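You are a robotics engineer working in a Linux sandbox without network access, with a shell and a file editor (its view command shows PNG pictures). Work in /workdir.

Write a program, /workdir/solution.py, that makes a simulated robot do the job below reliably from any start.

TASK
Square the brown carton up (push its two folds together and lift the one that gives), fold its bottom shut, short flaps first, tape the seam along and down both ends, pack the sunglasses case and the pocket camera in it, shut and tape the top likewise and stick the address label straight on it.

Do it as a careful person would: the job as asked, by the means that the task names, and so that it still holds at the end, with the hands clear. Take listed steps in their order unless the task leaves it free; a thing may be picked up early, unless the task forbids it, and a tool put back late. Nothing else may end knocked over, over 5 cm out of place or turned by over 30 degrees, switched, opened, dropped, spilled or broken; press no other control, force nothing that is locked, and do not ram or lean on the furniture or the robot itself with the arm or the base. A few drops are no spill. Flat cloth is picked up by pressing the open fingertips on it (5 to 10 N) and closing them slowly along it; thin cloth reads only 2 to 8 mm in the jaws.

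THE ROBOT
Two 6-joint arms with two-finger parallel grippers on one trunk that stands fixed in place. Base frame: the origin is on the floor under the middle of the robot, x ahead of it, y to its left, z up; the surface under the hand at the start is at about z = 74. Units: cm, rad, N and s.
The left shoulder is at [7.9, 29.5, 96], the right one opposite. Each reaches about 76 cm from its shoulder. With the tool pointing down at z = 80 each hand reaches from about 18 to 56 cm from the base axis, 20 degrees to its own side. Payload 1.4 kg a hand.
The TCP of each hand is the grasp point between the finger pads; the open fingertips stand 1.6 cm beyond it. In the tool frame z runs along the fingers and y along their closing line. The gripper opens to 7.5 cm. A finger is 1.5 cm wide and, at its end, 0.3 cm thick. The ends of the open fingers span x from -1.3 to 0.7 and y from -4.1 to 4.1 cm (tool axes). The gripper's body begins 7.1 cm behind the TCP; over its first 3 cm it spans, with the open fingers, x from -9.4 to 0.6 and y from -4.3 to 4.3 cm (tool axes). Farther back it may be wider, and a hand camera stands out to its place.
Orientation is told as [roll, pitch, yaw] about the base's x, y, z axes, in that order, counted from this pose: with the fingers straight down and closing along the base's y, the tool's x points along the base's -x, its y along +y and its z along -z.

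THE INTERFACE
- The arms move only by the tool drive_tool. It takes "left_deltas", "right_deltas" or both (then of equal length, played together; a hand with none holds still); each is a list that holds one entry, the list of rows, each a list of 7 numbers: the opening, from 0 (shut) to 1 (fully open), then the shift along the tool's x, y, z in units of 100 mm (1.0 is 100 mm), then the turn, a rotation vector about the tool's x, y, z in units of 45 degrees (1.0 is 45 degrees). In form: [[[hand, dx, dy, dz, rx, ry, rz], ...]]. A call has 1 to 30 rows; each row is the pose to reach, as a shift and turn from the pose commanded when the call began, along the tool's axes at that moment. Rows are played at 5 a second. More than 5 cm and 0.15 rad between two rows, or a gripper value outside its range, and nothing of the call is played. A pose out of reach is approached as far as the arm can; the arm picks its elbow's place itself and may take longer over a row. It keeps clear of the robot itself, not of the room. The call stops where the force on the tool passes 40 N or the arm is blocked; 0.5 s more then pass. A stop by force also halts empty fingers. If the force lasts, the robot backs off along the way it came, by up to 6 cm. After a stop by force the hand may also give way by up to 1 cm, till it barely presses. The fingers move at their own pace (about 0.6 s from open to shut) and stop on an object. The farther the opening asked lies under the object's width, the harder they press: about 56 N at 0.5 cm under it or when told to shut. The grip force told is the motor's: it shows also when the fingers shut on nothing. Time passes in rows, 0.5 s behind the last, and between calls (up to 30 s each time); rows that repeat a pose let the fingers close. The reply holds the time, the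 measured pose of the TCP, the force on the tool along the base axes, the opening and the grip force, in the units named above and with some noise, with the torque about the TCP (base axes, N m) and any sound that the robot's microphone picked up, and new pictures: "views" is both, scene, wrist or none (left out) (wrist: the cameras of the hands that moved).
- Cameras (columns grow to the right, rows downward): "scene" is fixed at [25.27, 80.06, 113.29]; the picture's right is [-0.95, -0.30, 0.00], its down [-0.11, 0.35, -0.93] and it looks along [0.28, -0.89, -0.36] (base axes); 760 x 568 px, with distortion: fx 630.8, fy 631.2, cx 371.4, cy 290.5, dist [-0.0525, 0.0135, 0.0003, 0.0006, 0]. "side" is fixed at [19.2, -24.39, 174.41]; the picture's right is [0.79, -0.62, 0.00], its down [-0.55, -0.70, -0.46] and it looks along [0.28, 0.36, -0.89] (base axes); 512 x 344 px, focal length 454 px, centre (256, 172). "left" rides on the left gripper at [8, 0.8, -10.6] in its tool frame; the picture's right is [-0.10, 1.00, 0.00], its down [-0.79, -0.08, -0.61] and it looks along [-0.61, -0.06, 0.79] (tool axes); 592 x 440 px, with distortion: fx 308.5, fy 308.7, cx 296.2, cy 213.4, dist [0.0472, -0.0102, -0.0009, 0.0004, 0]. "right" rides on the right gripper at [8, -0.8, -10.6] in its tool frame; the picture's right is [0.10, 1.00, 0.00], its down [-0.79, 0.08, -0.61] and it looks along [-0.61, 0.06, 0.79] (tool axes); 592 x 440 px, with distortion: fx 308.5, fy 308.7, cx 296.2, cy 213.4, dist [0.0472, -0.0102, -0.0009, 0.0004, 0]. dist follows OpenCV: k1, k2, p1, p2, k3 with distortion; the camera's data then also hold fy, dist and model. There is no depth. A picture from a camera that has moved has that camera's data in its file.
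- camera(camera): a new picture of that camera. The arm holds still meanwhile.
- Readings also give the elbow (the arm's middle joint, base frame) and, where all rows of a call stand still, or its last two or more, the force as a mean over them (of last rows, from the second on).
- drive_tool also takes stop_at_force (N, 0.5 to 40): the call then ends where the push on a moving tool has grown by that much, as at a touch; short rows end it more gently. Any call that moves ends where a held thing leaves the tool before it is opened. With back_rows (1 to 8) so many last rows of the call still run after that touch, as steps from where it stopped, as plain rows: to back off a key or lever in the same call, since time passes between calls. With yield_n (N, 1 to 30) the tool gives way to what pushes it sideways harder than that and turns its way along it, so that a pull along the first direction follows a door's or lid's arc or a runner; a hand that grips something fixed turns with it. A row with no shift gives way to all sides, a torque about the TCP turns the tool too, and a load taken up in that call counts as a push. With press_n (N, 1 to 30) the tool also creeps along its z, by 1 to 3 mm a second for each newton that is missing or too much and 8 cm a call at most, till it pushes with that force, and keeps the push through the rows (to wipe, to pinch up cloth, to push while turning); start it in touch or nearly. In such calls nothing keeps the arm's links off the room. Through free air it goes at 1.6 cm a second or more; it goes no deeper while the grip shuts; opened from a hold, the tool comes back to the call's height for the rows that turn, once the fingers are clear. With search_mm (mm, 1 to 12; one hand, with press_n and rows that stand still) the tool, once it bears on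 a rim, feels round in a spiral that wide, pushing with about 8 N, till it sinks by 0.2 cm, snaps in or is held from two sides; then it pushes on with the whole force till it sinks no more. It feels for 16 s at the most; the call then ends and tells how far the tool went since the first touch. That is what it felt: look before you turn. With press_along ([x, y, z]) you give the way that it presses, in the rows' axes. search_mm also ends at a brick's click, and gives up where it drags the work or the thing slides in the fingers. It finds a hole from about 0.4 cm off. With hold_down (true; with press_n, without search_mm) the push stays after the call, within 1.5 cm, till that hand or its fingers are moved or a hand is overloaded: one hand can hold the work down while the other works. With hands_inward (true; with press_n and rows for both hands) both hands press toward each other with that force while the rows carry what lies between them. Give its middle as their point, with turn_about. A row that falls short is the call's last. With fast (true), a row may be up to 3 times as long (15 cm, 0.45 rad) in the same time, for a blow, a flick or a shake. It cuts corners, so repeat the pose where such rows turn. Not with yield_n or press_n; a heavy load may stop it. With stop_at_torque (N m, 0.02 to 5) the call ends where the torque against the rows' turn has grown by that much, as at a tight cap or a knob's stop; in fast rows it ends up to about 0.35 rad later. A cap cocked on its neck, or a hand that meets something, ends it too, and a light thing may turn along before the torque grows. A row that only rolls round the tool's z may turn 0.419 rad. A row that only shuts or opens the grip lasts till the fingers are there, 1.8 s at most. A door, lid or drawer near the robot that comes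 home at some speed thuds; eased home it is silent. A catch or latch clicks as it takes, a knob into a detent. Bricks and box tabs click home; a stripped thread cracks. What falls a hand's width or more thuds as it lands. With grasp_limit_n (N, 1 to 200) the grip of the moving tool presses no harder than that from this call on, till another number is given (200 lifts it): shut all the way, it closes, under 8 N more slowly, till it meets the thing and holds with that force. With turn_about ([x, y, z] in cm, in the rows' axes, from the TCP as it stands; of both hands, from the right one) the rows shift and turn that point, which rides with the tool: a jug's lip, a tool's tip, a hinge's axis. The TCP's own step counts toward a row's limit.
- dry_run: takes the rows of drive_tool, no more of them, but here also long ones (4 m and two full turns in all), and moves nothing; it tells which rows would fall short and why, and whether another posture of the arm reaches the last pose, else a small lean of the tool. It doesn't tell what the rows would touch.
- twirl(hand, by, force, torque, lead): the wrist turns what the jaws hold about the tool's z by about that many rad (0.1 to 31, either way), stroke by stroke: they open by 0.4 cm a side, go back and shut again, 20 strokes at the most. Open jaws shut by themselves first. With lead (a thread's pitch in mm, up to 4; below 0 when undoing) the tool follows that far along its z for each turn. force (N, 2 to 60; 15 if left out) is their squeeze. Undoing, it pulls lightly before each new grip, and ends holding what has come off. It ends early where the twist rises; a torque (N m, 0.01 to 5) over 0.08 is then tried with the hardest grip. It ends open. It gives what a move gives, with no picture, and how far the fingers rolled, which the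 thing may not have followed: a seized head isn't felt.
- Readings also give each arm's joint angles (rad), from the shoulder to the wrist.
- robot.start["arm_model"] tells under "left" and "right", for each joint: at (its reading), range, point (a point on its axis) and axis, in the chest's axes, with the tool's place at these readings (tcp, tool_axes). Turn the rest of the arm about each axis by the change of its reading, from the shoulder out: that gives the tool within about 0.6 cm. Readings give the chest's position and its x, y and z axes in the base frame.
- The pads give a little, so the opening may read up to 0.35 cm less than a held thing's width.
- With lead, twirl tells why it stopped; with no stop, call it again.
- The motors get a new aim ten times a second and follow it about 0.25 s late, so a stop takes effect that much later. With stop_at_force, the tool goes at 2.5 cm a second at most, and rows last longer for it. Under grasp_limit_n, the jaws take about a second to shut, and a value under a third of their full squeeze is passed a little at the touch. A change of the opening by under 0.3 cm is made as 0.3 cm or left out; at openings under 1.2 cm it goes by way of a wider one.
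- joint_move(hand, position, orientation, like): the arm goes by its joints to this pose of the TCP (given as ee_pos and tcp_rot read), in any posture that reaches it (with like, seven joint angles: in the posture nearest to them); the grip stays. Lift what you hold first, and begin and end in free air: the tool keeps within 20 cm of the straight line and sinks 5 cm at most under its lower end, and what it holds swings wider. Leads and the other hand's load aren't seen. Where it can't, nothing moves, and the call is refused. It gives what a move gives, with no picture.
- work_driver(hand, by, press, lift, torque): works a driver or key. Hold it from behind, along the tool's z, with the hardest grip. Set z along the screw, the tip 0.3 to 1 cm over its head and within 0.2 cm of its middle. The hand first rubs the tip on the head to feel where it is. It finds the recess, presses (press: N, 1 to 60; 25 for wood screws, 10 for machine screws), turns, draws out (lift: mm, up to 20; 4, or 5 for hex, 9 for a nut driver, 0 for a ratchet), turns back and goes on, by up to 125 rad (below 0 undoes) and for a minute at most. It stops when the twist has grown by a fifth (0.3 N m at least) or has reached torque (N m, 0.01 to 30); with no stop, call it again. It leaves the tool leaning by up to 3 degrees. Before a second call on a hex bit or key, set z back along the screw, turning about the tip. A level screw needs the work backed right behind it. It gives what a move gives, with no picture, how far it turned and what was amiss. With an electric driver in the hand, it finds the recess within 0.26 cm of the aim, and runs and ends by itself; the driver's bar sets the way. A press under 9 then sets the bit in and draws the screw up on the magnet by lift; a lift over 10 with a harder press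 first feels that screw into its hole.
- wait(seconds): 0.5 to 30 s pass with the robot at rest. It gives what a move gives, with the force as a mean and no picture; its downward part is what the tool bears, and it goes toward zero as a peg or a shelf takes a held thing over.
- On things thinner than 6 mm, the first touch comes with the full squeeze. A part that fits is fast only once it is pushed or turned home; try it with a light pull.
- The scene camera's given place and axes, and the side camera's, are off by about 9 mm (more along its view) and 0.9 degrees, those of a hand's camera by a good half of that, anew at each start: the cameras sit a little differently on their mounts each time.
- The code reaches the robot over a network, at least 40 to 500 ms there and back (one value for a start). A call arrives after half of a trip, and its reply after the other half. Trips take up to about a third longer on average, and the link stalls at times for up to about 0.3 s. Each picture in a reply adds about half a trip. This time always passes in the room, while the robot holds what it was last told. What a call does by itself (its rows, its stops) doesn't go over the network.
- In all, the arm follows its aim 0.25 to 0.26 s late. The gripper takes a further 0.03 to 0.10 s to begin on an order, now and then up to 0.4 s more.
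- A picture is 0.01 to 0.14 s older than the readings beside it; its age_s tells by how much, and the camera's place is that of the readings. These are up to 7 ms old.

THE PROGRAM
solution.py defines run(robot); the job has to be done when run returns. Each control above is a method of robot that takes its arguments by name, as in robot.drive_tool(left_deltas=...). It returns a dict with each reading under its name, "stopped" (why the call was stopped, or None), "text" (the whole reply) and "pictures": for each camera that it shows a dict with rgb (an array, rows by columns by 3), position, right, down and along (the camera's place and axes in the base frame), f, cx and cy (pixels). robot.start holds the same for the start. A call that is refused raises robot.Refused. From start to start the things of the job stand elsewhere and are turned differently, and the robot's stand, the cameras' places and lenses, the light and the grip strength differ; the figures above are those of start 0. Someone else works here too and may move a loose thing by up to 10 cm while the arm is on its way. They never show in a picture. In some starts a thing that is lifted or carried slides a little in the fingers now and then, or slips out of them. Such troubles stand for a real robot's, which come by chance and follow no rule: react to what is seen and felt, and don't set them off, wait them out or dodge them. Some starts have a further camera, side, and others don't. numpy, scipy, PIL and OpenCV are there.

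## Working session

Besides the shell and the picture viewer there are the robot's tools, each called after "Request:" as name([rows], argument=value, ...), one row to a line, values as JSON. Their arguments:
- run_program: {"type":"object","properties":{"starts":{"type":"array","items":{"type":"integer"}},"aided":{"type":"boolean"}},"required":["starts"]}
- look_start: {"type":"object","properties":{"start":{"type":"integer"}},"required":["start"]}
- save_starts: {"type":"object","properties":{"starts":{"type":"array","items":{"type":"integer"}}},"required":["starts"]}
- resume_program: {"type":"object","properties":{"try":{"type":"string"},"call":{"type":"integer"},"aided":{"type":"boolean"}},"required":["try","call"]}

Start 0 reads:
clock: 0.0
left_ee_pos: [32.73, 22.04, 96.9]
left_tcp_rot: [0.004, 0.0, 0.0]
left_contact_force: [-0.2, 0.6, 0.4]
left_torque: [0.0, 0.0, -0.02]
left_gripper_width: 7.5
left_grip_force: 0.0
left_joint angles: [0.253, 0.188, 0.0, 1.663, 1.292, 1.574, 0.251]
left_elbow: [12.7, 28.29, 121.91]
right_ee_pos: [28.54, -42.89, 96.74]
right_tcp_rot: [-0.014, -0.002, -0.002]
right_contact_force: [0.5, 0.4, -0.8]
right_torque: [-0.03, -0.01, 0.01]
right_gripper_width: 7.5
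right_grip_force: 0.1
right_joint angles: [-0.44, 0.094, 0.0, 1.777, 1.264, 1.583, -0.44]
right_elbow: [10.1, -31.89, 122.3]
chest position: [-0.0, -0.02, 96.0]
chest axes: [[1.0, 0.0004, 0.0], [-0.0004, 1.0, 0.0], [0.0, 0.0, 1.0]]
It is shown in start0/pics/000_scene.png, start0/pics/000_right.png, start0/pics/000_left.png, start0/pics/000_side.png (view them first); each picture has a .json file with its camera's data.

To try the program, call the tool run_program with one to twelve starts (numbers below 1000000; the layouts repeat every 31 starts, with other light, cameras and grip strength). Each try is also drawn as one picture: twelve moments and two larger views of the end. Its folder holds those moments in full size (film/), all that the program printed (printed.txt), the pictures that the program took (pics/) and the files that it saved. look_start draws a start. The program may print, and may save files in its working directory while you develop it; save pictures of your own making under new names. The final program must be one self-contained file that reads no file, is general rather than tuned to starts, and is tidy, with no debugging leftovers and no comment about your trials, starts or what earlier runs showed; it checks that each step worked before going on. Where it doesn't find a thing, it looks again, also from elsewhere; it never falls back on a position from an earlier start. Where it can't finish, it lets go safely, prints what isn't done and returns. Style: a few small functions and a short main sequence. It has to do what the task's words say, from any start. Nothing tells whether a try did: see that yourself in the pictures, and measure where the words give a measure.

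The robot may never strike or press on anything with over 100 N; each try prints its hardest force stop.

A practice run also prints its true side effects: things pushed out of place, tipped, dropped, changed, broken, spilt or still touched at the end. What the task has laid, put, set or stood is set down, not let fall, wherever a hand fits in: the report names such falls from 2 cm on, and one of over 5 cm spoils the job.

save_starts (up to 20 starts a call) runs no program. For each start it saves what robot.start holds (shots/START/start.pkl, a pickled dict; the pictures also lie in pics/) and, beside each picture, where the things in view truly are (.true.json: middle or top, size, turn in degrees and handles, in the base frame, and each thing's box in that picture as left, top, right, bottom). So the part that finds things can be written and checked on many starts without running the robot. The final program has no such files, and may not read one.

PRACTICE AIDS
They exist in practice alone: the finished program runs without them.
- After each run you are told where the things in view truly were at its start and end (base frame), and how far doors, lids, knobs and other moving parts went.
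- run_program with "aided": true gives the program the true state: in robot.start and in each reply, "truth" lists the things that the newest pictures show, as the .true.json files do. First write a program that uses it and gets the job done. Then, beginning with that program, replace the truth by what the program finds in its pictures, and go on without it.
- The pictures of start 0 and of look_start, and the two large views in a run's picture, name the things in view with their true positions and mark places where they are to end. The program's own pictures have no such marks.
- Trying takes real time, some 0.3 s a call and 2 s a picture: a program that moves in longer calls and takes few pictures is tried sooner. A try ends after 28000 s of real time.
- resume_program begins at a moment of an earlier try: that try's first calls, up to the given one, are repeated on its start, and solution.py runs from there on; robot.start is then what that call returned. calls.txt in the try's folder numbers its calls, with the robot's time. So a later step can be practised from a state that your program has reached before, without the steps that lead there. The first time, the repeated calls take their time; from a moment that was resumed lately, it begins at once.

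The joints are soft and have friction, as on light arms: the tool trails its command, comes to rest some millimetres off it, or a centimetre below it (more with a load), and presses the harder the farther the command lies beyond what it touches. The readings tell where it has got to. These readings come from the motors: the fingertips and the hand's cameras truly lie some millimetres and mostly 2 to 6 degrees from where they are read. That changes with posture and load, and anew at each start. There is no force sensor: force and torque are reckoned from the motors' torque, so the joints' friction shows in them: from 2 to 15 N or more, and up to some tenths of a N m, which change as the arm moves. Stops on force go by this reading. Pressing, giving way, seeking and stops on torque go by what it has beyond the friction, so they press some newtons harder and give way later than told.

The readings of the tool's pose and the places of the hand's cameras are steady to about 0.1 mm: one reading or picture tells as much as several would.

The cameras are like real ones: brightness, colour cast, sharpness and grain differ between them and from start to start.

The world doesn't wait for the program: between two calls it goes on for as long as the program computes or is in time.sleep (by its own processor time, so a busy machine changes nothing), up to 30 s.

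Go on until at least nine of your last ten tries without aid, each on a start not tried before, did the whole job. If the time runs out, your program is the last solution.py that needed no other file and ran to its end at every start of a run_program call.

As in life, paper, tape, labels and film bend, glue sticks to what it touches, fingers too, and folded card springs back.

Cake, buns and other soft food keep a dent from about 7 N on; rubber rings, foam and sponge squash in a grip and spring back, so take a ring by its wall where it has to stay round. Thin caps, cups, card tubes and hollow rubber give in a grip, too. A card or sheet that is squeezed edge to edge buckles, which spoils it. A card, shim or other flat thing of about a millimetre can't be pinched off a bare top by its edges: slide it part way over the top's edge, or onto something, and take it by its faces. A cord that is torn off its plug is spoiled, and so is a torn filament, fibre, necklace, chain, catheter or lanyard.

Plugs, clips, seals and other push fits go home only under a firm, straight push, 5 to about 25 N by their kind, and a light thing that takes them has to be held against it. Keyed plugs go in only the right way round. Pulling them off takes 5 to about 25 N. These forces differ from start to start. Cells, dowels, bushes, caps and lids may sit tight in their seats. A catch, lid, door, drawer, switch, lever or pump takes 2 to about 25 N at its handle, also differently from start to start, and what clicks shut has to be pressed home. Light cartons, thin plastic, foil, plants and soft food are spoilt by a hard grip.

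```bash
cd /workdir; ls -laR . | head -50; for f in start0/pics/*.json; do echo $f; cat $f; echo; done; nproc; free -g; python3 --version
```

```text
.:
total 16
drwxr-xr-x  4 agent agent 4096 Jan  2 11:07 .
drwxr-xr-x 22 root  root  4096 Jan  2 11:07 ..
drwxr-xr-x  2 agent agent 4096 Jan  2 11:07 pics
drwxr-xr-x  3 agent agent 4096 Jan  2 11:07 start0

./pics:
total 8
drwxr-xr-x 2 agent agent 4096 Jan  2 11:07 .
drwxr-xr-x 4 agent agent 4096 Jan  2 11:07 ..

./start0:
total 12
drwxr-xr-x 3 agent agent 4096 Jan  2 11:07 .
drwxr-xr-x 4 agent agent 4096 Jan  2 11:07 ..
drwxr-xr-x 2 agent agent 4096 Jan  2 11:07 pics

./start0/pics:
total 1688
drwxr-xr-x 2 agent agent   4096 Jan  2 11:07 .
drwxr-xr-x 3 agent agent   4096 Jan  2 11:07 ..
-rw-r--r-- 1 agent agent    273 Jan  1  1970 000_left.json
-rw-r--r-- 1 agent agent 415972 Jan  1  1970 000_left.png
-rw-r--r-- 1 agent agent    277 Jan  1  1970 000_right.json
-rw-r--r-- 1 agent agent 292768 Jan  1  1970 000_right.png
-rw-r--r-- 1 agent agent    275 Jan  1  1970 000_scene.json
-rw-r--r-- 1 agent agent 686984 Jan  1  1970 000_scene.png
-rw-r--r-- 1 agent agent    195 Jan  1  1970 000_side.json
-rw-r--r-- 1 agent agent 301635 Jan  1  1970 000_side.png
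start0/pics/000_left.json
{"position": [24.77, 22.86, 107.51], "right": [0.0985, 0.9952, 0.0052], "down": [0.7862, -0.081, 0.6126], "along": [0.61, -0.0562, -0.7904], "f": 308.5, "cx": 296.2, "cy": 213.4, "fy": 308.7, "dist": [0.0472, -0.0102, -0.0009, 0.0004, 0], "model": "radial", "age_s": 0.093}
start0/pics/000_right.json
{"position": [20.62, -43.43, 107.41], "right": [-0.0963, 0.9952, -0.0133], "down": [0.7851, 0.0841, 0.6136], "along": [0.6118, 0.0487, -0.7895], "f": 308.5, "cx": 296.2, "cy": 213.4, "fy": 308.7, "dist": [0.0472, -0.0102, -0.0009, 0.0004, 0], "model": "radial", "age_s": 0.071}
start0/pics/000_scene.json
{"position": [25.27, 80.06, 113.29], "right": [-0.9546, -0.2977, 0.0], "down": [-0.1086, 0.3481, -0.9311], "along": [0.2772, -0.8889, -0.3647], "f": 630.8, "cx": 371.4, "cy": 290.5, "fy": 631.2, "dist": [-0.0525, 0.0135, 0.0003, 0.0006, 0], "model": "radial", "age_s": 0.077}
start0/pics/000_side.json
{"position": [19.2, -24.39, 174.41], "right": [0.7857, -0.6186, 0.0], "down": [-0.5503, -0.6989, -0.4569], "along": [0.2827, 0.359, -0.8895], "f": 453.7, "cx": 256.0, "cy": 172.0, "age_s": 0.081}
2
               total        used        free      shared  buff/cache   available
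Mem:               3           0           3           0           0           3
Swap:              0           0           0
Python 3.13.15
```

View /workdir/start0/pics/000_scene.png

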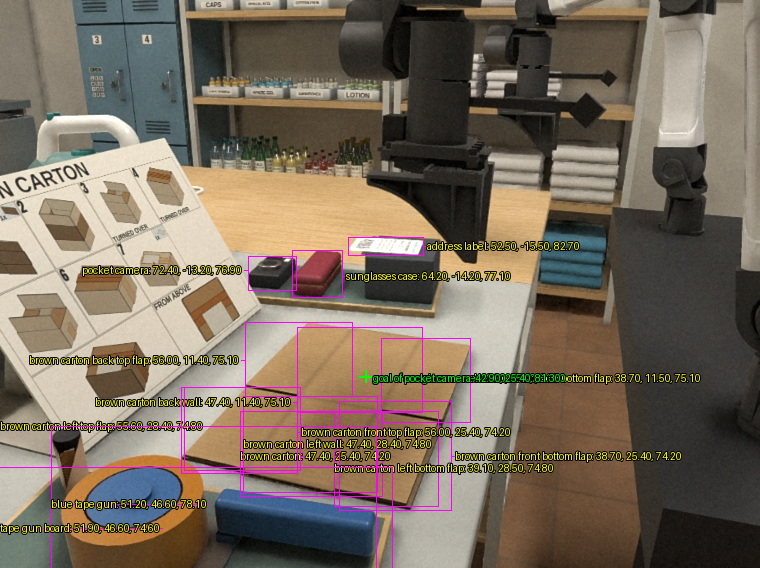

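View /workdir/start0/pics/000_right.png

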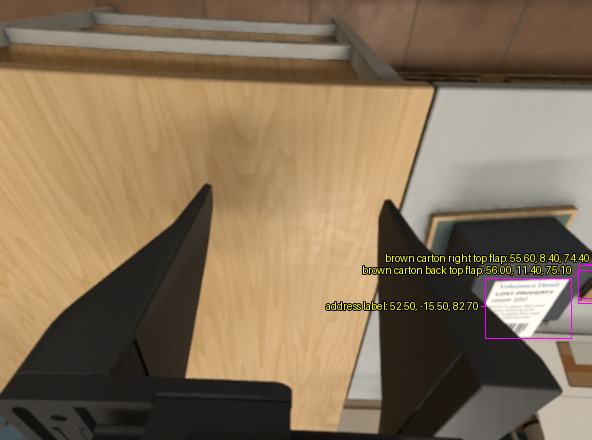

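View /workdir/start0/pics/000_left.png

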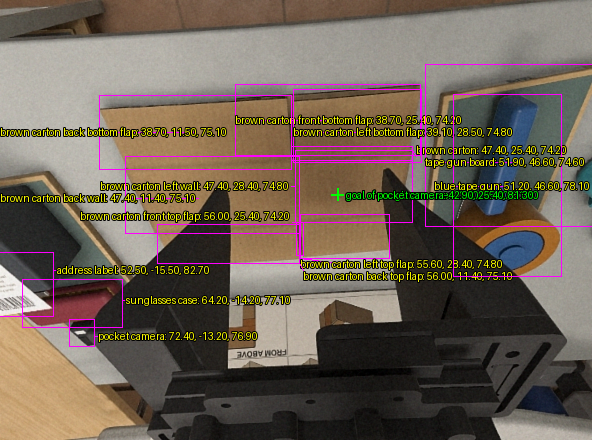

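View /workdir/start0/pics/000_side.png

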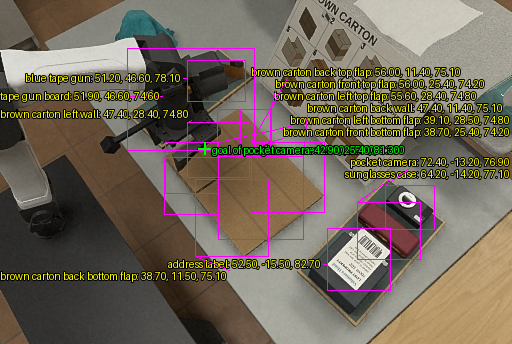

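Request:
save_starts(starts=[0,1,2,3,4,5,6,7,8,9,10,11,12,13,14,15,16,17,18,19])

```text
shots/0: start.pkl, pics/000_scene.true.json, pics/000_right.true.json, pics/000_left.true.json, pics/000_side.true.json
shots/1: start.pkl, pics/000_scene.true.json, pics/000_right.true.json, pics/000_left.true.json, pics/000_side.true.json
shots/2: start.pkl, pics/000_scene.true.json, pics/000_right.true.json, pics/000_left.true.json, pics/000_side.true.json
shots/3: start.pkl, pics/000_scene.true.json, pics/000_right.true.json, pics/000_left.true.json, pics/000_side.true.json
shots/4: start.pkl, pics/000_scene.true.json, pics/000_right.true.json, pics/000_left.true.json, pics/000_side.true.json
shots/5: start.pkl, pics/000_scene.true.json, pics/000_right.true.json, pics/000_left.true.json, pics/000_side.true.json
shots/6: start.pkl, pics/000_scene.true.json, pics/000_right.true.json, pics/000_left.true.json, pics/000_side.true.json
shots/7: start.pkl, pics/000_scene.true.json, pics/000_right.true.json, pics/000_left.true.json, pics/000_side.true.json
shots/8: start.pkl, pics/000_scene.true.json, pics/000_right.true.json, pics/000_left.true.json, pics/000_side.true.json
shots/9: start.pkl, pics/000_scene.true.json, pics/000_right.true.json, pics/000_left.true.json, pics/000_side.true.json
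shots/10: start.pkl, pics/000_scene.true.json, pics/000_right.true.json, pics/000_left.true.json, pics/000_side.true.json
shots/11: start.pkl, pics/000_scene.true.json, pics/000_right.true.json, pics/000_left.true.json, pics/000_side.true.json
shots/12: start.pkl, pics/000_scene.true.json, pics/000_right.true.json, pics/000_left.true.json, pics/000_side.true.json
shots/13: start.pkl, pics/000_scene.true.json, pics/000_right.true.json, pics/000_left.true.json, pics/000_side.true.json
shots/14: start.pkl, pics/000_scene.true.json, pics/000_right.true.json, pics/000_left.true.json, pics/000_side.true.json
shots/15: start.pkl, pics/000_scene.true.json, pics/000_right.true.json, pics/000_left.true.json, pics/000_side.true.json
shots/16: start.pkl, pics/000_scene.true.json, pics/000_right.true.json, pics/000_left.true.json, pics/000_side.true.json
shots/17: start.pkl, pics/000_scene.true.json, pics/000_right.true.json, pics/000_left.true.json, pics/000_side.true.json
shots/18: start.pkl, pics/000_scene.true.json, pics/000_right.true.json, pics/000_left.true.json, pics/000_side.true.json
shots/19: start.pkl, pics/000_scene.true.json, pics/000_right.true.json, pics/000_left.true.json, pics/000_side.true.json
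```

Request:
save_starts(starts=[20,21,22,23,24,25,26,27,28,29,30])

```text
shots/20: start.pkl, pics/000_scene.true.json, pics/000_right.true.json, pics/000_left.true.json, pics/000_side.true.json
shots/21: start.pkl, pics/000_scene.true.json, pics/000_right.true.json, pics/000_left.true.json, pics/000_side.true.json
shots/22: start.pkl, pics/000_scene.true.json, pics/000_right.true.json, pics/000_left.true.json, pics/000_side.true.json
shots/23: start.pkl, pics/000_scene.true.json, pics/000_right.true.json, pics/000_left.true.json, pics/000_side.true.json
shots/24: start.pkl, pics/000_scene.true.json, pics/000_right.true.json, pics/000_left.true.json, pics/000_side.true.json
shots/25: start.pkl, pics/000_scene.true.json, pics/000_right.true.json, pics/000_left.true.json, pics/000_side.true.json
shots/26: start.pkl, pics/000_scene.true.json, pics/000_right.true.json, pics/000_left.true.json, pics/000_side.true.json
shots/27: start.pkl, pics/000_scene.true.json, pics/000_right.true.json, pics/000_left.true.json, pics/000_side.true.json
shots/28: start.pkl, pics/000_scene.true.json, pics/000_right.true.json, pics/000_left.true.json, pics/000_side.true.json
shots/29: start.pkl, pics/000_scene.true.json, pics/000_right.true.json, pics/000_left.true.json, pics/000_side.true.json
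shots/30: start.pkl, pics/000_scene.true.json, pics/000_right.true.json, pics/000_left.true.json, pics/000_side.true.json
```

```bash
cd /workdir; ls shots/0 shots/0/pics; cat shots/0/pics/000_scene.true.json; echo; python3 -c "
import pickle
d=pickle.load(open('shots/0/start.pkl','rb'))
for k,v in d.items():
    if k=='pictures':
        for c,p in v.items(): print(c,{a:(b.shape if hasattr(b,'shape') else b) for a,b in p.items()})
    else: print(k,v)
"; pip list 2>/dev/null
```

```text
shots/0:
pics
start.pkl

shots/0/pics:
000_left.json
000_left.png
000_left.true.json
000_right.json
000_right.png
000_right.true.json
000_scene.json
000_scene.png
000_scene.true.json
000_side.json
000_side.png
000_side.true.json
{"time_s": 0.0, "things": [{"name": "brown carton", "centre": [47.4, 25.4, 74.2], "size": [20.0, 10.1, 0.4], "yaw": -90.0, "tilt": 0, "foot_top_z": [74.0, 74.3], "box": [240, 411, 382, 496]}, {"name": "sunglasses case", "centre": [64.2, -14.2, 77.1], "size": [14.0, 5.2, 3.8], "yaw": 96.0, "tilt": 0, "foot_top_z": [75.2, 79.0], "box": [292, 250, 342, 297]}, {"name": "brown carton inside", "top": [42.9, 25.4, 81.3], "size": [18.8, 12.8], "yaw": -90.0}, {"name": "pocket camera", "centre": [72.4, -13.2, 76.9], "size": [9.6, 5.6, 3.4], "yaw": 96.0, "tilt": 0, "foot_top_z": [75.2, 78.6], "box": [248, 256, 296, 290]}, {"name": "address label", "centre": [52.5, -15.5, 82.7], "size": [7.6, 11.4, 0.0], "yaw": 96.0, "tilt": 0, "foot_top_z": [82.6, 82.8], "box": [348, 237, 423, 255]}, {"name": "brown carton front bottom flap", "centre": [38.7, 25.4, 74.2], "handles": [[36.0, 28.7, 74.2]], "moves": "turns", "axis": [0.0, 1.0, 0.0], "pivot": [42.3, 25.4, 74.2], "now": 0.0, "shut_open": [90.0, 0.0], "box": [339, 401, 451, 510]}, {"name": "brown carton left bottom flap", "centre":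 [39.1, 28.5, 74.8], "handles": [[36.4, 26.2, 74.9]], "moves": "turns", "axis": [0.0, -1.0, 0.03], "pivot": [42.7, 28.5, 74.8], "now": 0.0, "shut_open": [90.0, 0.0], "box": [334, 411, 438, 506]}, {"name": "brown carton back bottom flap", "centre": [38.7, 11.5, 75.1], "handles": [[36.0, 8.2, 75.1]], "moves": "turns", "axis": [0.0, -1.0, 0.0], "pivot": [42.3, 11.5, 75.1], "now": 0.0, "shut_open": [90.0, 0.0], "box": [381, 338, 470, 422]}, {"name": "brown carton left wall", "centre": [47.4, 28.4, 74.8], "moves": "turns", "axis": [-1.0, 0.0, 0.0], "pivot": [47.4, 21.4, 74.9], "now": 2.0, "shut_open": [90.0, 0.0], "box": [243, 396, 377, 492]}, {"name": "brown carton back wall", "centre": [47.4, 11.4, 75.1], "moves": "turns", "axis": [-1.0, 0.0, 0.0], "pivot": [47.3, 1.4, 74.9], "now": 178.0, "shut_open": [90.0, 0.0], "box": [297, 327, 422, 412]}, {"name": "brown carton left top flap", "centre": [55.6, 28.4, 74.8], "handles": [[58.3, 28.4, 74.8]], "moves": "turns", "axis": [0.0, 1.0, -0.03], "pivot": [52.0, 28.4, 74.8], "now": 0.0, "shut_open": [90.0, 0.0], "box": [184, 387, 300, 470]}, {"name": "brown carton front top flap", "centre": [56.0, 25.4, 74.2], "handles": [[58.7, 25.4, 74.2]], "moves": "turns", "axis": [0.0, -1.0, 0.0], "pivot": [52.4, 25.4, 74.2], "now": 0.0, "shut_open": [90.0, 0.0], "box": [181, 387, 297, 473]}, {"name": "brown carton back top flap", "centre": [56.0, 11.4, 75.1], "handles": [[58.7, 11.4, 75.1]], "moves": "turns", "axis": [0.0, 1.0, 0.0], "pivot": [52.4, 11.4, 75.1], "now": 0.0, "shut_open": [90.0, 0.0], "box": [245, 322, 352, 396]}, {"name": "brown carton right top flap", "centre": [55.6, 8.4, 74.4], "handles": [[58.3, 8.4, 74.4]], "moves": "turns", "axis": [0.0, -1.0, 0.03], "pivot": [52.0, 8.4, 74.4], "now": -0.0, "shut_open": [90.0, 0.0]}, {"name":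 "blue tape gun", "centre": [51.2, 46.6, 78.1], "size": [30.7, 12.5, 5.8], "yaw": 6.0, "tilt": 0, "foot_top_z": [75.2, 81.0], "handles": [[42.1, 43.9, 78.1]], "box": [51, 426, 376, 587]}, {"name": "tape gun board", "centre": [51.9, 46.6, 74.6], "size": [15.0, 33.0, 1.2], "yaw": -84.0, "tilt": 0, "foot_top_z": [74.0, 75.2], "box": [-19, 467, 392, 587]}]}
stopped None
text clock: 0.0
left_ee_pos: [32.73, 22.04, 96.9]
left_tcp_rot: [0.004, 0.0, 0.0]
left_contact_force: [-0.2, 0.6, 0.4]
left_torque: [0.0, 0.0, -0.02]
left_gripper_width: 7.5
left_grip_force: 0.0
left_joint angles: [0.253, 0.188, 0.0, 1.663, 1.292, 1.574, 0.251]
left_elbow: [12.7, 28.29, 121.91]
right_ee_pos: [28.54, -42.89, 96.74]
right_tcp_rot: [-0.014, -0.002, -0.002]
right_contact_force: [0.5, 0.4, -0.8]
right_torque: [-0.03, -0.01, 0.01]
right_gripper_width: 7.5
right_grip_force: 0.1
right_joint angles: [-0.44, 0.094, 0.0, 1.777, 1.264, 1.583, -0.44]
right_elbow: [10.1, -31.89, 122.3]
chest position: [-0.0, -0.02, 96.0]
chest axes: [[1.0, 0.0004, 0.0], [-0.0004, 1.0, 0.0], [0.0, 0.0, 1.0]]
clock 0.0
left_ee_pos [32.73, 22.04, 96.9]
left_tcp_rot [0.004, 0.0, 0.0]
left_contact_force [-0.2, 0.6, 0.4]
left_torque [0.0, 0.0, -0.02]
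left_gripper_width 7.5
left_grip_force 0.0
left_joint angles [0.253, 0.188, 0.0, 1.663, 1.292, 1.574, 0.251]
left_elbow [12.7, 28.29, 121.91]
right_ee_pos [28.54, -42.89, 96.74]
right_tcp_rot [-0.014, -0.002, -0.002]
right_contact_force [0.5, 0.4, -0.8]
right_torque [-0.03, -0.01, 0.01]
right_gripper_width 7.5
right_grip_force 0.1
right_joint angles [-0.44, 0.094, 0.0, 1.777, 1.264, 1.583, -0.44]
right_elbow [10.1, -31.89, 122.3]
chest position [-0.0, -0.02, 96.0]
chest axes [[1.0, 0.0004, 0.0], [-0.0004, 1.0, 0.0], [0.0, 0.0, 1.0]]
scene {'position': (3,), 'right': (3,), 'down': (3,), 'along': (3,), 'f': 630.8, 'cx': 371.4, 'cy': 290.5, 'fy': 631.2, 'dist': (5,), 'model': 'radial', 'age_s': 0.077, 'rgb': (568, 760, 3)}
right {'position': (3,), 'right': (3,), 'down': (3,), 'along': (3,), 'f': 308.5, 'cx': 296.2, 'cy': 213.4, 'fy': 308.7, 'dist': (5,), 'model': 'radial', 'age_s': 0.071, 'rgb': (440, 592, 3)}
left {'position': (3,), 'right': (3,), 'down': (3,), 'along': (3,), 'f': 308.5, 'cx': 296.2, 'cy': 213.4, 'fy': 308.7, 'dist': (5,), 'model': 'radial', 'age_s': 0.093, 'rgb': (440, 592, 3)}
side {'position': (3,), 'right': (3,), 'down': (3,), 'along': (3,), 'f': 453.7, 'cx': 256.0, 'cy': 172.0, 'age_s': 0.081, 'rgb': (344, 512, 3)}
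arm_model {'left': {'at': [0.25255, 0.18919, 0.0, 1.6626, 1.29085, 1.57481, 0.2515], 'range': [[-2.58309, 3.01942], [-1.53589, 2.05949], [0.0, 0.0], [0.03491, 3.05433], [-1.53589, 1.53589], [0.03491, 3.10669], [-2.05949, 2.05949]], 'point': [[6.0, 30.0, -4.09], [7.94, 29.5, 0.0], [7.94, 29.5, 0.0], [12.74, 28.26, 25.93], [37.15, 21.96, 24.9], [40.96, 20.97, 17.5], [37.14, 21.98, 13.97]], 'axis': [[0.0, 0.0, -1.0], [0.2499, 0.9683, 0.0], [0.0, 0.0, 0.0], [0.2499, 0.9683, 0.0], [0.2499, 0.9683, 0.0], [0.9683, -0.2499, -0.001], [-0.0001, -0.0041, 1.0]], 'slides': [False, False, False, False, False, False, False], 'tcp': [32.74, 22.03, 0.87], 'tool_axes': [[-1.0, 0.0012, -0.0001], [0.0012, 1.0, 0.0041], [0.0001, 0.0041, -1.0]]}, 'right': {'at': [-0.44052, 0.09425, 0.0, 1.77605, 1.26309, 1.58266, -0.43895], 'range': [[-2.58309, 3.01942], [-1.53589, 2.05949], [0.0, 0.0], [0.03491, 3.05433], [-1.53589, 1.53589], [0.03491, 3.10669], [-2.05949, 2.05949]], 'point': [[6.0, -30.0, -4.09], [7.81, -30.85, 0.0], [7.81, -30.85, 0.0], [10.06, -31.91, 26.28], [32.83, -42.65, 24.79], [36.46, -44.36, 17.42], [32.9, -42.72, 13.86]], 'axis': [[0.0, 0.0, 1.0], [0.4264, 0.9046, 0.0], [0.0, 0.0, 0.0], [0.4264, 0.9046, 0.0], [0.4264, 0.9046, 0.0], [-0.9045, 0.4264, -0.0081], [0.0022, -0.0142, -0.9999]], 'slides': [False, False, False, False, False, False, False], 'tcp': [28.52, -42.9, 0.75], 'tool_axes': [[-1.0, 0.0015, -0.0023], [0.0015, 0.9999, -0.0142], [0.0022, -0.0142, -0.9999]]}}
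```

```bash
cd /workdir; python3 -c "
import json,glob,pickle
for s in range(31):
    T={}
    for f in glob.glob(f'shots/{s}/pics/*.true.json'):
        for t in json.load(open(f))['things']: T[t['name']]=t
    d=pickle.load(open(f'shots/{s}/start.pkl','rb'))
    print('==',s,d['left_ee_pos'],d['right_ee_pos'],'scene',d['scene']['position'],'side' in d and d['side']['position'])
    for n,t in T.items():
        if 'flap' in n or 'wall' in n: continue
        print('   ',n,t.get('centre',t.get('top')),t.get('size'),t.get('yaw'),t.get('handles',''))
"; python3 -c "import numpy,scipy,cv2,PIL;print(numpy.__version__,scipy.__version__,cv2.__version__,PIL.__version__)"; python3 -c "import matplotlib"; python3 -c "import mujoco"
```

```text
2.3.5 1.16.1 4.12.0 12.3.0Traceback (most recent call last):
  File "<string>", line 8, in <module>
    print('==',s,d['left_ee_pos'],d['right_ee_pos'],'scene',d['scene']['position'],'side' in d and d['side']['position'])
                                                            ~^^^^^^^^^
KeyError: 'scene'
Traceback (most recent call last):
  File "<string>", line 1, in <module>
    import matplotlib
ModuleNotFoundError: No module named 'matplotlib'
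```

View /workdir/shots/0/pics/000_scene.png

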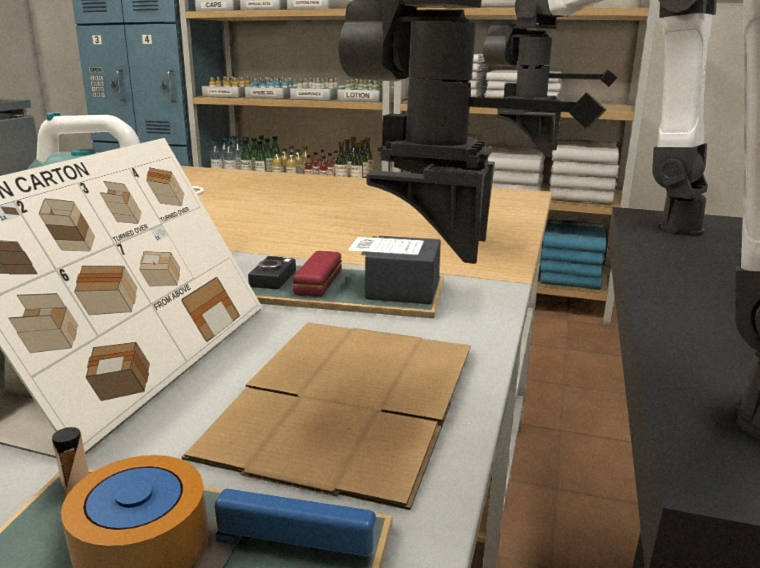

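```bash
cd /workdir; python3 -c "
import json,glob,pickle
for s in range(31):
    T={}
    for f in glob.glob(f'shots/{s}/pics/*.true.json'):
        for t in json.load(open(f))['things']: T[t['name']]=t
    d=pickle.load(open(f'shots/{s}/start.pkl','rb'))
    P=d['pictures']
    print('==',s,d['left_ee_pos'],d['right_ee_pos'],'scene',P['scene']['position'],'side' in P and P['side']['position'])
    for n,t in T.items():
        if 'flap' in n or 'wall' in n or 'inside' in n: continue
        print('   ',n,t.get('centre',t.get('top')),t.get('size'),t.get('yaw'),t.get('handles',''))
"
```

```text
== 0 [32.73, 22.04, 96.9] [28.54, -42.89, 96.74] scene [ 25.27  80.06 113.29] [ 19.2  -24.39 174.41]
    brown carton [47.4, 25.4, 74.2] [20.0, 10.1, 0.4] -90.0 
    sunglasses case [64.2, -14.2, 77.1] [14.0, 5.2, 3.8] 96.0 
    pocket camera [72.4, -13.2, 76.9] [9.6, 5.6, 3.4] 96.0 
    address label [52.5, -15.5, 82.7] [7.6, 11.4, 0.0] 96.0 
    blue tape gun [51.2, 46.6, 78.1] [30.7, 12.5, 5.8] 6.0 [[42.1, 43.9, 78.1]]
    tape gun board [51.9, 46.6, 74.6] [15.0, 33.0, 1.2] -84.0 
== 1 [32.25, 8.88, 96.86] [30.21, -14.01, 96.8] scene [ -10.57 -106.13  109.77] [ 62.33  -2.21 205.23]
    brown carton [46.2, 15.2, 74.2] [20.0, 10.1, 0.4] -83.0 
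    sunglasses case [37.5, -25.2, 77.1] [14.0, 5.2, 3.8] -98.0 
    pocket camera [29.3, -24.1, 76.9] [9.6, 5.6, 3.4] -98.0 
    address label [49.2, -26.7, 82.7] [7.6, 11.4, 0.0] -98.0 
    lost property board [42.0, -25.8, 74.6] [17.0, 33.0, 1.2] -98.0 
    label feeder [51.8, -27.1, 78.9] [12.0, 11.8, 7.5] -98.0 
== 2 [26.38, 7.39, 99.9] [33.97, -19.82, 96.89] scene [  5.61 -78.44 114.01] [ 47.36 -27.93 171.43]
    brown carton [42.5, 11.4, 74.2] [20.0, 10.1, 0.4] -72.0 
    sunglasses case [41.4, -30.4, 77.1] [14.0, 5.2, 3.8] -97.0 
    pocket camera [33.2, -29.4, 76.9] [9.6, 5.6, 3.4] -97.0 
    address label [53.1, -31.9, 82.7] [7.6, 11.4, 0.0] -97.0 
    lost property board [45.9, -31.0, 74.6] [17.0, 33.0, 1.2] -97.0 
    label feeder [55.7, -32.2, 78.9] [12.0, 11.8, 7.5] -97.0 
== 3 [29.72, 15.34, 96.81] [27.14, -44.86, 99.88] scene [  9.41  67.23 127.46] [ 73.21 -14.09 173.73]
    brown carton [42.8, 20.1, 74.2] [20.0, 10.1, 0.4] -99.0 
    sunglasses case [43.6, -20.8, 77.1] [14.0, 5.2, 3.8] -95.0 
    pocket camera [35.3, -20.1, 76.9] [9.6, 5.6, 3.4] -95.0 
    address label [55.3, -21.7, 82.7] [7.6, 11.4, 0.0] -95.0 
    blue tape gun [45.5, 41.0, 78.1] [30.7, 12.5, 5.8] 0.0 [[36.2, 39.3, 78.1]]
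    tape gun board [46.2, 41.0, 74.6] [15.0, 33.0, 1.2] -90.0 
== 4 [31.16, 24.3, 96.78] [29.65, -40.91, 96.57] scene [ 29.25  82.77 121.49] [ 44.36  -6.99 181.12]
    brown carton [48.3, 29.8, 74.2] [20.0, 10.1, 0.4] -84.0 
    sunglasses case [47.9, -11.4, 77.1] [14.0, 5.2, 3.8] -92.0 
    pocket camera [39.6, -11.0, 76.9] [9.6, 5.6, 3.4] -92.0 
    address label [59.7, -11.9, 82.7] [7.6, 11.4, 0.0] -92.0 
    blue tape gun [51.6, 52.3, 78.1] [30.7, 12.5, 5.8] -3.0 [[42.2, 51.0, 78.1]]
== 5 [28.45, 17.48, 101.65] [27.27, -45.3, 99.61] scene [ 36.54  83.64 125.53] [ 10.71 -25.62 180.07]
    brown carton [46.2, 18.1, 74.2] [20.0, 10.1, 0.4] -99.0 
    sunglasses case [48.9, -18.1, 77.1] [14.0, 5.2, 3.8] 106.0 
    pocket camera [56.9, -15.8, 76.9] [9.6, 5.6, 3.4] 106.0 
    address label [37.6, -21.4, 82.7] [7.6, 11.4, 0.0] 106.0 
    label feeder [35.1, -22.2, 78.9] [12.0, 11.8, 7.5] 106.0 
== 6 [26.98, 4.34, 99.0] [36.71, -20.31, 96.86] scene [ -6.89 -73.49 111.64] [ 25.91  21.76 169.14]
    sunglasses case [39.1, -29.9, 77.1] [14.0, 5.2, 3.8] -86.0 
    pocket camera [30.8, -30.5, 76.9] [9.6, 5.6, 3.4] -86.0 
    address label [50.9, -28.9, 82.7] [7.6, 11.4, 0.0] -85.0 
    lost property board [43.6, -29.5, 74.6] [17.0, 33.0, 1.2] -85.0 
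    label feeder [53.5, -28.7, 78.9] [12.0, 11.8, 7.5] -85.0 
    blue tape gun [43.8, 32.7, 78.1] [30.7, 12.5, 5.8] 4.0 [[34.6, 30.3, 78.1]]
== 7 [26.49, 6.79, 96.83] [32.78, -21.8, 96.77] scene [ -13.05 -100.74  124.67] [ 14.3  -34.69 200.14]
    sunglasses case [50.4, -27.0, 77.1] [14.0, 5.2, 3.8] -93.0 
    pocket camera [42.1, -26.6, 76.9] [9.6, 5.6, 3.4] -93.0 
    address label [62.2, -27.7, 82.7] [7.6, 11.4, 0.0] -93.0 
    lost property board [54.9, -27.3, 74.6] [17.0, 33.0, 1.2] -93.0 
    label feeder [64.8, -27.8, 78.9] [12.0, 11.8, 7.5] -93.0 
== 8 [30.3, 25.4, 100.59] [28.96, -41.89, 96.53] scene [ -8.33 104.38 125.04] [ 3.119e+01 -1.600e-01  1.806e+02]
    brown carton [53.0, 26.6, 74.2] [20.0, 10.1, 0.4] -109.0 
    sunglasses case [49.9, -12.2, 77.1] [14.0, 5.2, 3.8] -88.0 
    pocket camera [41.6, -12.4, 76.9] [9.6, 5.6, 3.4] -88.0 
    address label [61.7, -11.8, 82.7] [7.6, 11.4, 0.0] -88.0 
    blue tape gun [54.1, 47.2, 78.1] [30.7, 12.5, 5.8] -1.0 [[44.7, 45.6, 78.1]]
== 9 [30.5, 13.52, 96.96] [25.27, -47.45, 96.93] scene [ 27.06  77.07 115.45] [ 22.18 -18.55 180.04]
    brown carton [47.9, 15.0, 74.2] [20.0, 10.1, 0.4] -85.0 
    sunglasses case [58.1, -26.8, 77.1] [14.0, 5.2, 3.8] 82.0 
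    pocket camera [66.3, -28.0, 76.9] [9.6, 5.6, 3.4] 82.0 
    address label [46.4, -25.2, 82.7] [7.6, 11.4, 0.0] 82.0 
    label feeder [43.8, -24.9, 78.9] [12.0, 11.8, 7.5] 82.0 
    blue tape gun [45.0, 37.6, 78.1] [30.7, 12.5, 5.8] 3.0 [[35.8, 35.3, 78.1]]
== 10 [34.66, 19.01, 96.9] [28.06, -43.35, 96.57] scene [ 17.92  72.42 128.18] [ 27.48 -26.83 176.08]
    brown carton [53.3, 24.8, 74.2] [20.0, 10.1, 0.4] -79.0 
    sunglasses case [56.9, -15.1, 77.1] [14.0, 5.2, 3.8] -179.0 
    pocket camera [56.8, -6.8, 76.9] [9.6, 5.6, 3.4] -179.0 
    address label [57.1, -26.9, 82.7] [7.6, 11.4, 0.0] -179.0 
    label feeder [57.2, -29.5, 78.9] [12.0, 11.8, 7.5] -179.0 
== 11 [28.14, 17.98, 101.65] [27.22, -44.75, 96.81] scene [ 18.42  71.19 122.36] [ 50.87 -12.   179.73]
    brown carton [53.1, 22.1, 74.2] [20.0, 10.1, 0.4] -90.0 
    sunglasses case [55.7, -19.3, 77.1] [14.0, 5.2, 3.8] 177.0 
    pocket camera [56.0, -11.0, 76.9] [9.6, 5.6, 3.4] 177.0 
    address label [55.1, -31.1, 82.7] [7.6, 11.4, 0.0] 177.0 
    label feeder [55.0, -33.7, 78.9] [12.0, 11.8, 7.5] 177.0 
    lost property board [55.4, -23.8, 74.6] [17.0, 33.0, 1.2] 177.0 
== 12 [33.95, 20.0, 96.93] [27.53, -44.55, 96.81] scene [-16.4   95.79 119.1 ] [ 23.94 -19.61 176.04]
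    brown carton [51.9, 21.2, 74.2] [20.0, 10.1, 0.4] -88.0 
    sunglasses case [44.8, -17.8, 77.1] [14.0, 5.2, 3.8] -118.0 
    pocket camera [37.5, -13.9, 76.9] [9.6, 5.6, 3.4] -118.0 
    address label [55.3, -23.3, 82.7] [7.6, 11.4, 0.0] -118.0 
== 13 [30.06, 14.49, 96.93] [28.09, -43.53, 98.74] scene [ 10.02  81.05 115.67] [ 15.34  19.34 214.96]
    brown carton [47.0, 26.7, 74.2] [20.0, 10.1, 0.4] -72.0 
    sunglasses case [47.8, -21.8, 77.1] [14.0, 5.2, 3.8] -39.0 
    pocket camera [42.6, -28.3, 76.9] [9.6, 5.6, 3.4] -39.0 
    address label [55.2, -12.6, 82.7] [7.6, 11.4, 0.0] -39.0 
    label feeder [56.8, -10.6, 78.9] [12.0, 11.8, 7.5] -39.0 
== 14 [31.45, 11.25, 96.84] [26.77, -45.86, 96.69] scene [ 24.65  71.81 117.5 ] [ 53.52 -21.09 179.93]
    brown carton [51.9, 15.9, 74.2] [20.0, 10.1, 0.4] -91.0 
    sunglasses case [50.3, -18.1, 77.1] [14.0, 5.2, 3.8] -93.0 
    pocket camera [42.0, -17.7, 76.9] [9.6, 5.6, 3.4] -93.0 
    address label [62.1, -18.6, 82.7] [7.6, 11.4, 0.0] -93.0 
    blue tape gun [48.8, 36.2, 78.1] [30.7, 12.5, 5.8] -3.0 [[39.3, 35.0, 78.1]]
== 15 [31.76, 9.92, 96.94] [22.73, -49.58, 101.46] scene [  4.97  63.88 122.  ] [ 44.69 -28.79 180.79]
    brown carton [42.8, 9.9, 74.2] [20.0, 10.1, 0.4] -93.0 
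    sunglasses case [49.8, -32.9, 77.1] [14.0, 5.2, 3.8] -105.0 
    pocket camera [41.8, -30.8, 76.9] [9.6, 5.6, 3.4] -105.0 
    address label [61.2, -35.8, 82.7] [7.6, 11.4, 0.0] -105.0 
    blue tape gun [45.5, 31.2, 78.1] [30.7, 12.5, 5.8] 4.0 [[36.3, 28.9, 78.1]]
== 16 [26.87, 4.99, 99.09] [35.27, -25.09, 96.89] scene [ 28.88  65.76 120.46] [ 46.36 -29.36 175.83]
    brown carton [47.0, 10.2, 74.2] [20.0, 10.1, 0.4] -90.0 
    sunglasses case [36.1, -36.8, 77.1] [14.0, 5.2, 3.8] -12.0 
    pocket camera [34.4, -44.9, 76.9] [9.6, 5.6, 3.4] -12.0 
    address label [38.5, -25.3, 82.7] [7.6, 11.4, 0.0] -12.0 
    label feeder [39.0, -22.7, 78.9] [12.0, 11.8, 7.5] -12.0 
    lost property board [37.0, -32.4, 74.6] [17.0, 33.0, 1.2] -12.0 
== 17 [31.19, 11.59, 96.92] [26.31, -46.35, 96.72] scene [ 25.82  71.14 125.25] [ 24.85 -36.65 172.53]
    brown carton [49.5, 20.4, 74.2] [20.0, 10.1, 0.4] -92.0 
    sunglasses case [41.4, -28.2, 77.1] [14.0, 5.2, 3.8] -28.0 
    pocket camera [37.5, -35.5, 76.9] [9.6, 5.6, 3.4] -28.0 
    address label [46.9, -17.8, 82.7] [7.6, 11.4, 0.0] -28.0 
    lost property board [43.5, -24.2, 74.6] [17.0, 33.0, 1.2] -28.0 
== 18 [26.69, 5.69, 96.96] [27.99, -18.19, 102.11] scene [ 49.03  73.23 113.78] [ 34.74  21.82 171.47]
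    brown carton [51.5, 15.4, 74.2] [20.0, 10.1, 0.4] -95.0 
    sunglasses case [45.6, -34.1, 77.1] [14.0, 5.2, 3.8] 9.0 
    pocket camera [46.9, -42.3, 76.9] [9.6, 5.6, 3.4] 9.0 
    address label [43.9, -22.4, 82.7] [7.6, 11.4, 0.0] 9.0 
    label feeder [43.5, -19.8, 78.9] [12.0, 11.8, 7.5] 9.0 
    lost property board [45.0, -29.6, 74.6] [17.0, 33.0, 1.2] 9.0 
== 19 [26.34, 7.02, 96.94] [30.76, -12.74, 96.9] scene [ -4.38  63.94 104.83] [ 75.01  -6.77 204.63]
    brown carton [39.9, 15.4, 74.2] [20.0, 10.1, 0.4] -96.0 
    sunglasses case [42.2, -23.8, 77.1] [14.0, 5.2, 3.8] -172.0 
    pocket camera [41.0, -15.6, 76.9] [9.6, 5.6, 3.4] -172.0 
    address label [43.9, -35.5, 82.7] [7.6, 11.4, 0.0] -172.0 
    lost property board [42.8, -28.3, 74.6] [17.0, 33.0, 1.2] -172.0 
== 20 [26.3, 7.31, 100.89] [32.58, -22.17, 96.82] scene [ 18.15  65.56 119.88] [ 30.12 -35.52 165.56]
    brown carton [46.5, 12.5, 74.2] [20.0, 10.1, 0.4] -78.0 
    sunglasses case [47.6, -28.4, 77.1] [14.0, 5.2, 3.8] -89.0 
    pocket camera [39.3, -28.5, 76.9] [9.6, 5.6, 3.4] -89.0 
    address label [59.4, -28.2, 82.7] [7.6, 11.4, 0.0] -89.0 
    lost property board [52.0, -28.3, 74.6] [17.0, 33.0, 1.2] -89.0 
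    label feeder [62.0, -28.2, 78.9] [12.0, 11.8, 7.5] -89.0 
    blue tape gun [42.3, 33.5, 78.1] [30.7, 12.5, 5.8] 1.0 [[33.0, 31.6, 78.1]]
== 21 [32.74, 22.0, 96.84] [28.27, -42.87, 96.76] scene [ 24.62  81.2  126.66] [ 24.25 -19.2  180.43]
    brown carton [47.8, 28.0, 74.2] [20.0, 10.1, 0.4] -85.0 
    sunglasses case [54.8, -18.7, 77.1] [14.0, 5.2, 3.8] -104.0 
    pocket camera [46.8, -16.7, 76.9] [9.6, 5.6, 3.4] -104.0 
    address label [66.3, -21.5, 82.7] [7.6, 11.4, 0.0] -104.0 
    blue tape gun [48.8, 48.0, 78.1] [30.7, 12.5, 5.8] -2.0 [[39.3, 46.5, 78.1]]
== 22 [29.69, 15.31, 99.61] [26.15, -46.06, 102.28] scene [ 10.11  77.97 127.37] [  2.42 -21.46 180.36]
    brown carton [37.5, 17.0, 74.2] [20.0, 10.1, 0.4] -109.0 
    sunglasses case [41.8, -22.9, 77.1] [14.0, 5.2, 3.8] 114.0 
    pocket camera [49.4, -19.5, 76.9] [9.6, 5.6, 3.4] 114.0 
    address label [31.0, -27.6, 82.7] [7.6, 11.4, 0.0] 114.0 
    label feeder [28.6, -28.7, 78.9] [12.0, 11.8, 7.5] 114.0 
== 23 [29.09, 16.51, 101.17] [28.48, -43.05, 96.73] scene [ 14.89  79.38 119.42] [ 16.14  21.91 213.04]
    brown carton [51.2, 27.0, 74.2] [20.0, 10.1, 0.4] -80.0 
    sunglasses case [56.6, -16.9, 77.1] [14.0, 5.2, 3.8] 104.0 
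    pocket camera [64.6, -14.9, 76.9] [9.6, 5.6, 3.4] 104.0 
    address label [45.1, -19.8, 82.7] [7.6, 11.4, 0.0] 104.0 
    label feeder [42.6, -20.5, 78.9] [12.0, 11.8, 7.5] 104.0 
    lost property board [52.2, -18.0, 74.6] [17.0, 33.0, 1.2] 104.0 
== 24 [29.8, 15.02, 96.95] [27.1, -45.5, 96.64] scene [ 10.21  80.45 122.85] [ 61.28   5.19 182.38]
    brown carton [40.7, 20.4, 74.2] [20.0, 10.1, 0.4] -93.0 
    sunglasses case [49.4, -22.3, 77.1] [14.0, 5.2, 3.8] 116.0 
    pocket camera [56.9, -18.6, 76.9] [9.6, 5.6, 3.4] 116.0 
    address label [38.9, -27.5, 82.7] [7.6, 11.4, 0.0] 116.0 
    label feeder [36.5, -28.7, 78.9] [12.0, 11.8, 7.5] 116.0 
== 25 [26.38, 7.0, 96.95] [23.71, -48.93, 96.82] scene [  7.56  56.19 123.7 ] [ 29.18 -24.7  174.97]
    brown carton [42.3, 9.9, 74.2] [20.0, 10.1, 0.4] -91.0 
    sunglasses case [52.4, -28.2, 77.1] [14.0, 5.2, 3.8] 91.0 
    pocket camera [60.7, -28.0, 76.9] [9.6, 5.6, 3.4] 91.0 
    address label [40.6, -28.5, 82.7] [7.6, 11.4, 0.0] 91.0 
    label feeder [38.0, -28.6, 78.9] [12.0, 11.8, 7.5] 91.0 
== 26 [30.8, 12.65, 96.93] [31.06, -11.4, 96.9] scene [  7.68  76.26 124.18] [ 78.47  23.53 207.39]
    brown carton [41.0, 21.0, 74.2] [20.0, 10.1, 0.4] -94.0 
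    sunglasses case [39.4, -20.2, 77.1] [14.0, 5.2, 3.8] -152.0 
    pocket camera [35.4, -12.9, 76.9] [9.6, 5.6, 3.4] -152.0 
    address label [45.0, -30.6, 82.7] [7.6, 11.4, 0.0] -152.0 
    lost property board [41.6, -24.2, 74.6] [17.0, 33.0, 1.2] -152.0 
== 27 [30.51, 13.5, 96.95] [27.31, -44.64, 99.15] scene [ 40.92  78.11 120.94] [ 55.64 -26.91 179.21]
    brown carton [46.1, 19.8, 74.2] [20.0, 10.1, 0.4] -90.0 
    sunglasses case [38.5, -19.0, 77.1] [14.0, 5.2, 3.8] -107.0 
    pocket camera [30.6, -16.6, 76.9] [9.6, 5.6, 3.4] -107.0 
    address label [49.8, -22.4, 82.7] [7.6, 11.4, 0.0] -107.0 
== 28 [30.71, 12.89, 96.8] [30.08, -14.42, 102.53] scene [ -2.6  101.63 127.28] [ 68.63  -3.1  165.21]
    brown carton [44.3, 16.4, 74.2] [20.0, 10.1, 0.4] -90.0 
    sunglasses case [37.7, -19.9, 77.1] [14.0, 5.2, 3.8] -93.0 
    pocket camera [29.4, -19.5, 76.9] [9.6, 5.6, 3.4] -93.0 
    address label [49.4, -20.5, 82.7] [7.6, 11.4, 0.0] -93.0 
    lost property board [42.1, -20.1, 74.6] [17.0, 33.0, 1.2] -93.0 
    label feeder [52.0, -20.6, 78.9] [12.0, 11.8, 7.5] -93.0 
== 29 [31.11, 12.4, 99.47] [31.65, -10.5, 96.9] scene [  8.72 -67.28 125.12] [ 72.24   1.28 203.68]
    brown carton [38.1, 20.6, 74.2] [20.0, 10.1, 0.4] -58.0 
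    sunglasses case [37.4, -23.5, 77.1] [14.0, 5.2, 3.8] -75.0 
    pocket camera [29.4, -25.6, 76.9] [9.6, 5.6, 3.4] -75.0 
    address label [48.8, -20.5, 82.7] [7.6, 11.4, 0.0] -75.0 
    lost property board [41.8, -22.4, 74.6] [17.0, 33.0, 1.2] -75.0 
    label feeder [51.4, -19.9, 78.9] [12.0, 11.8, 7.5] -75.0 
== 30 [25.98, 8.11, 100.87] [24.3, -49.02, 100.93] scene [  7.22  61.61 106.25] [ 26.61 -23.47 177.  ]
    brown carton [51.9, 10.0, 74.2] [20.0, 10.1, 0.4] -95.0 
    sunglasses case [55.3, -28.4, 77.1] [14.0, 5.2, 3.8] -88.0 
    pocket camera [47.0, -28.7, 76.9] [9.6, 5.6, 3.4] -88.0 
    address label [67.1, -28.0, 82.7] [7.6, 11.4, 0.0] -88.0 
    blue tape gun [52.0, 30.4, 78.1] [30.7, 12.5, 5.8] -1.0 [[42.6, 28.8, 78.1]]
    tape gun board [52.7, 30.3, 74.6] [15.0, 33.0, 1.2] -91.0 
```

```bash
cd /workdir; mkdir -p tmp; python3 -c "
from PIL import Image,ImageDraw
for k in range(3):
    W=Image.new('RGB',(4*500,3*374))
    for i in range(12):
        s=k*12+i
        if s>30: break
        im=Image.open(f'shots/{s}/pics/000_scene.png').resize((500,374))
        ImageDraw.Draw(im).text((5,5),str(s),fill=(255,255,0))
        W.paste(im,((i%4)*500,(i//4)*374))
    W.save(f'tmp/sheet{k}.jpg',quality=88)
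"
```

```text
(no output)
```

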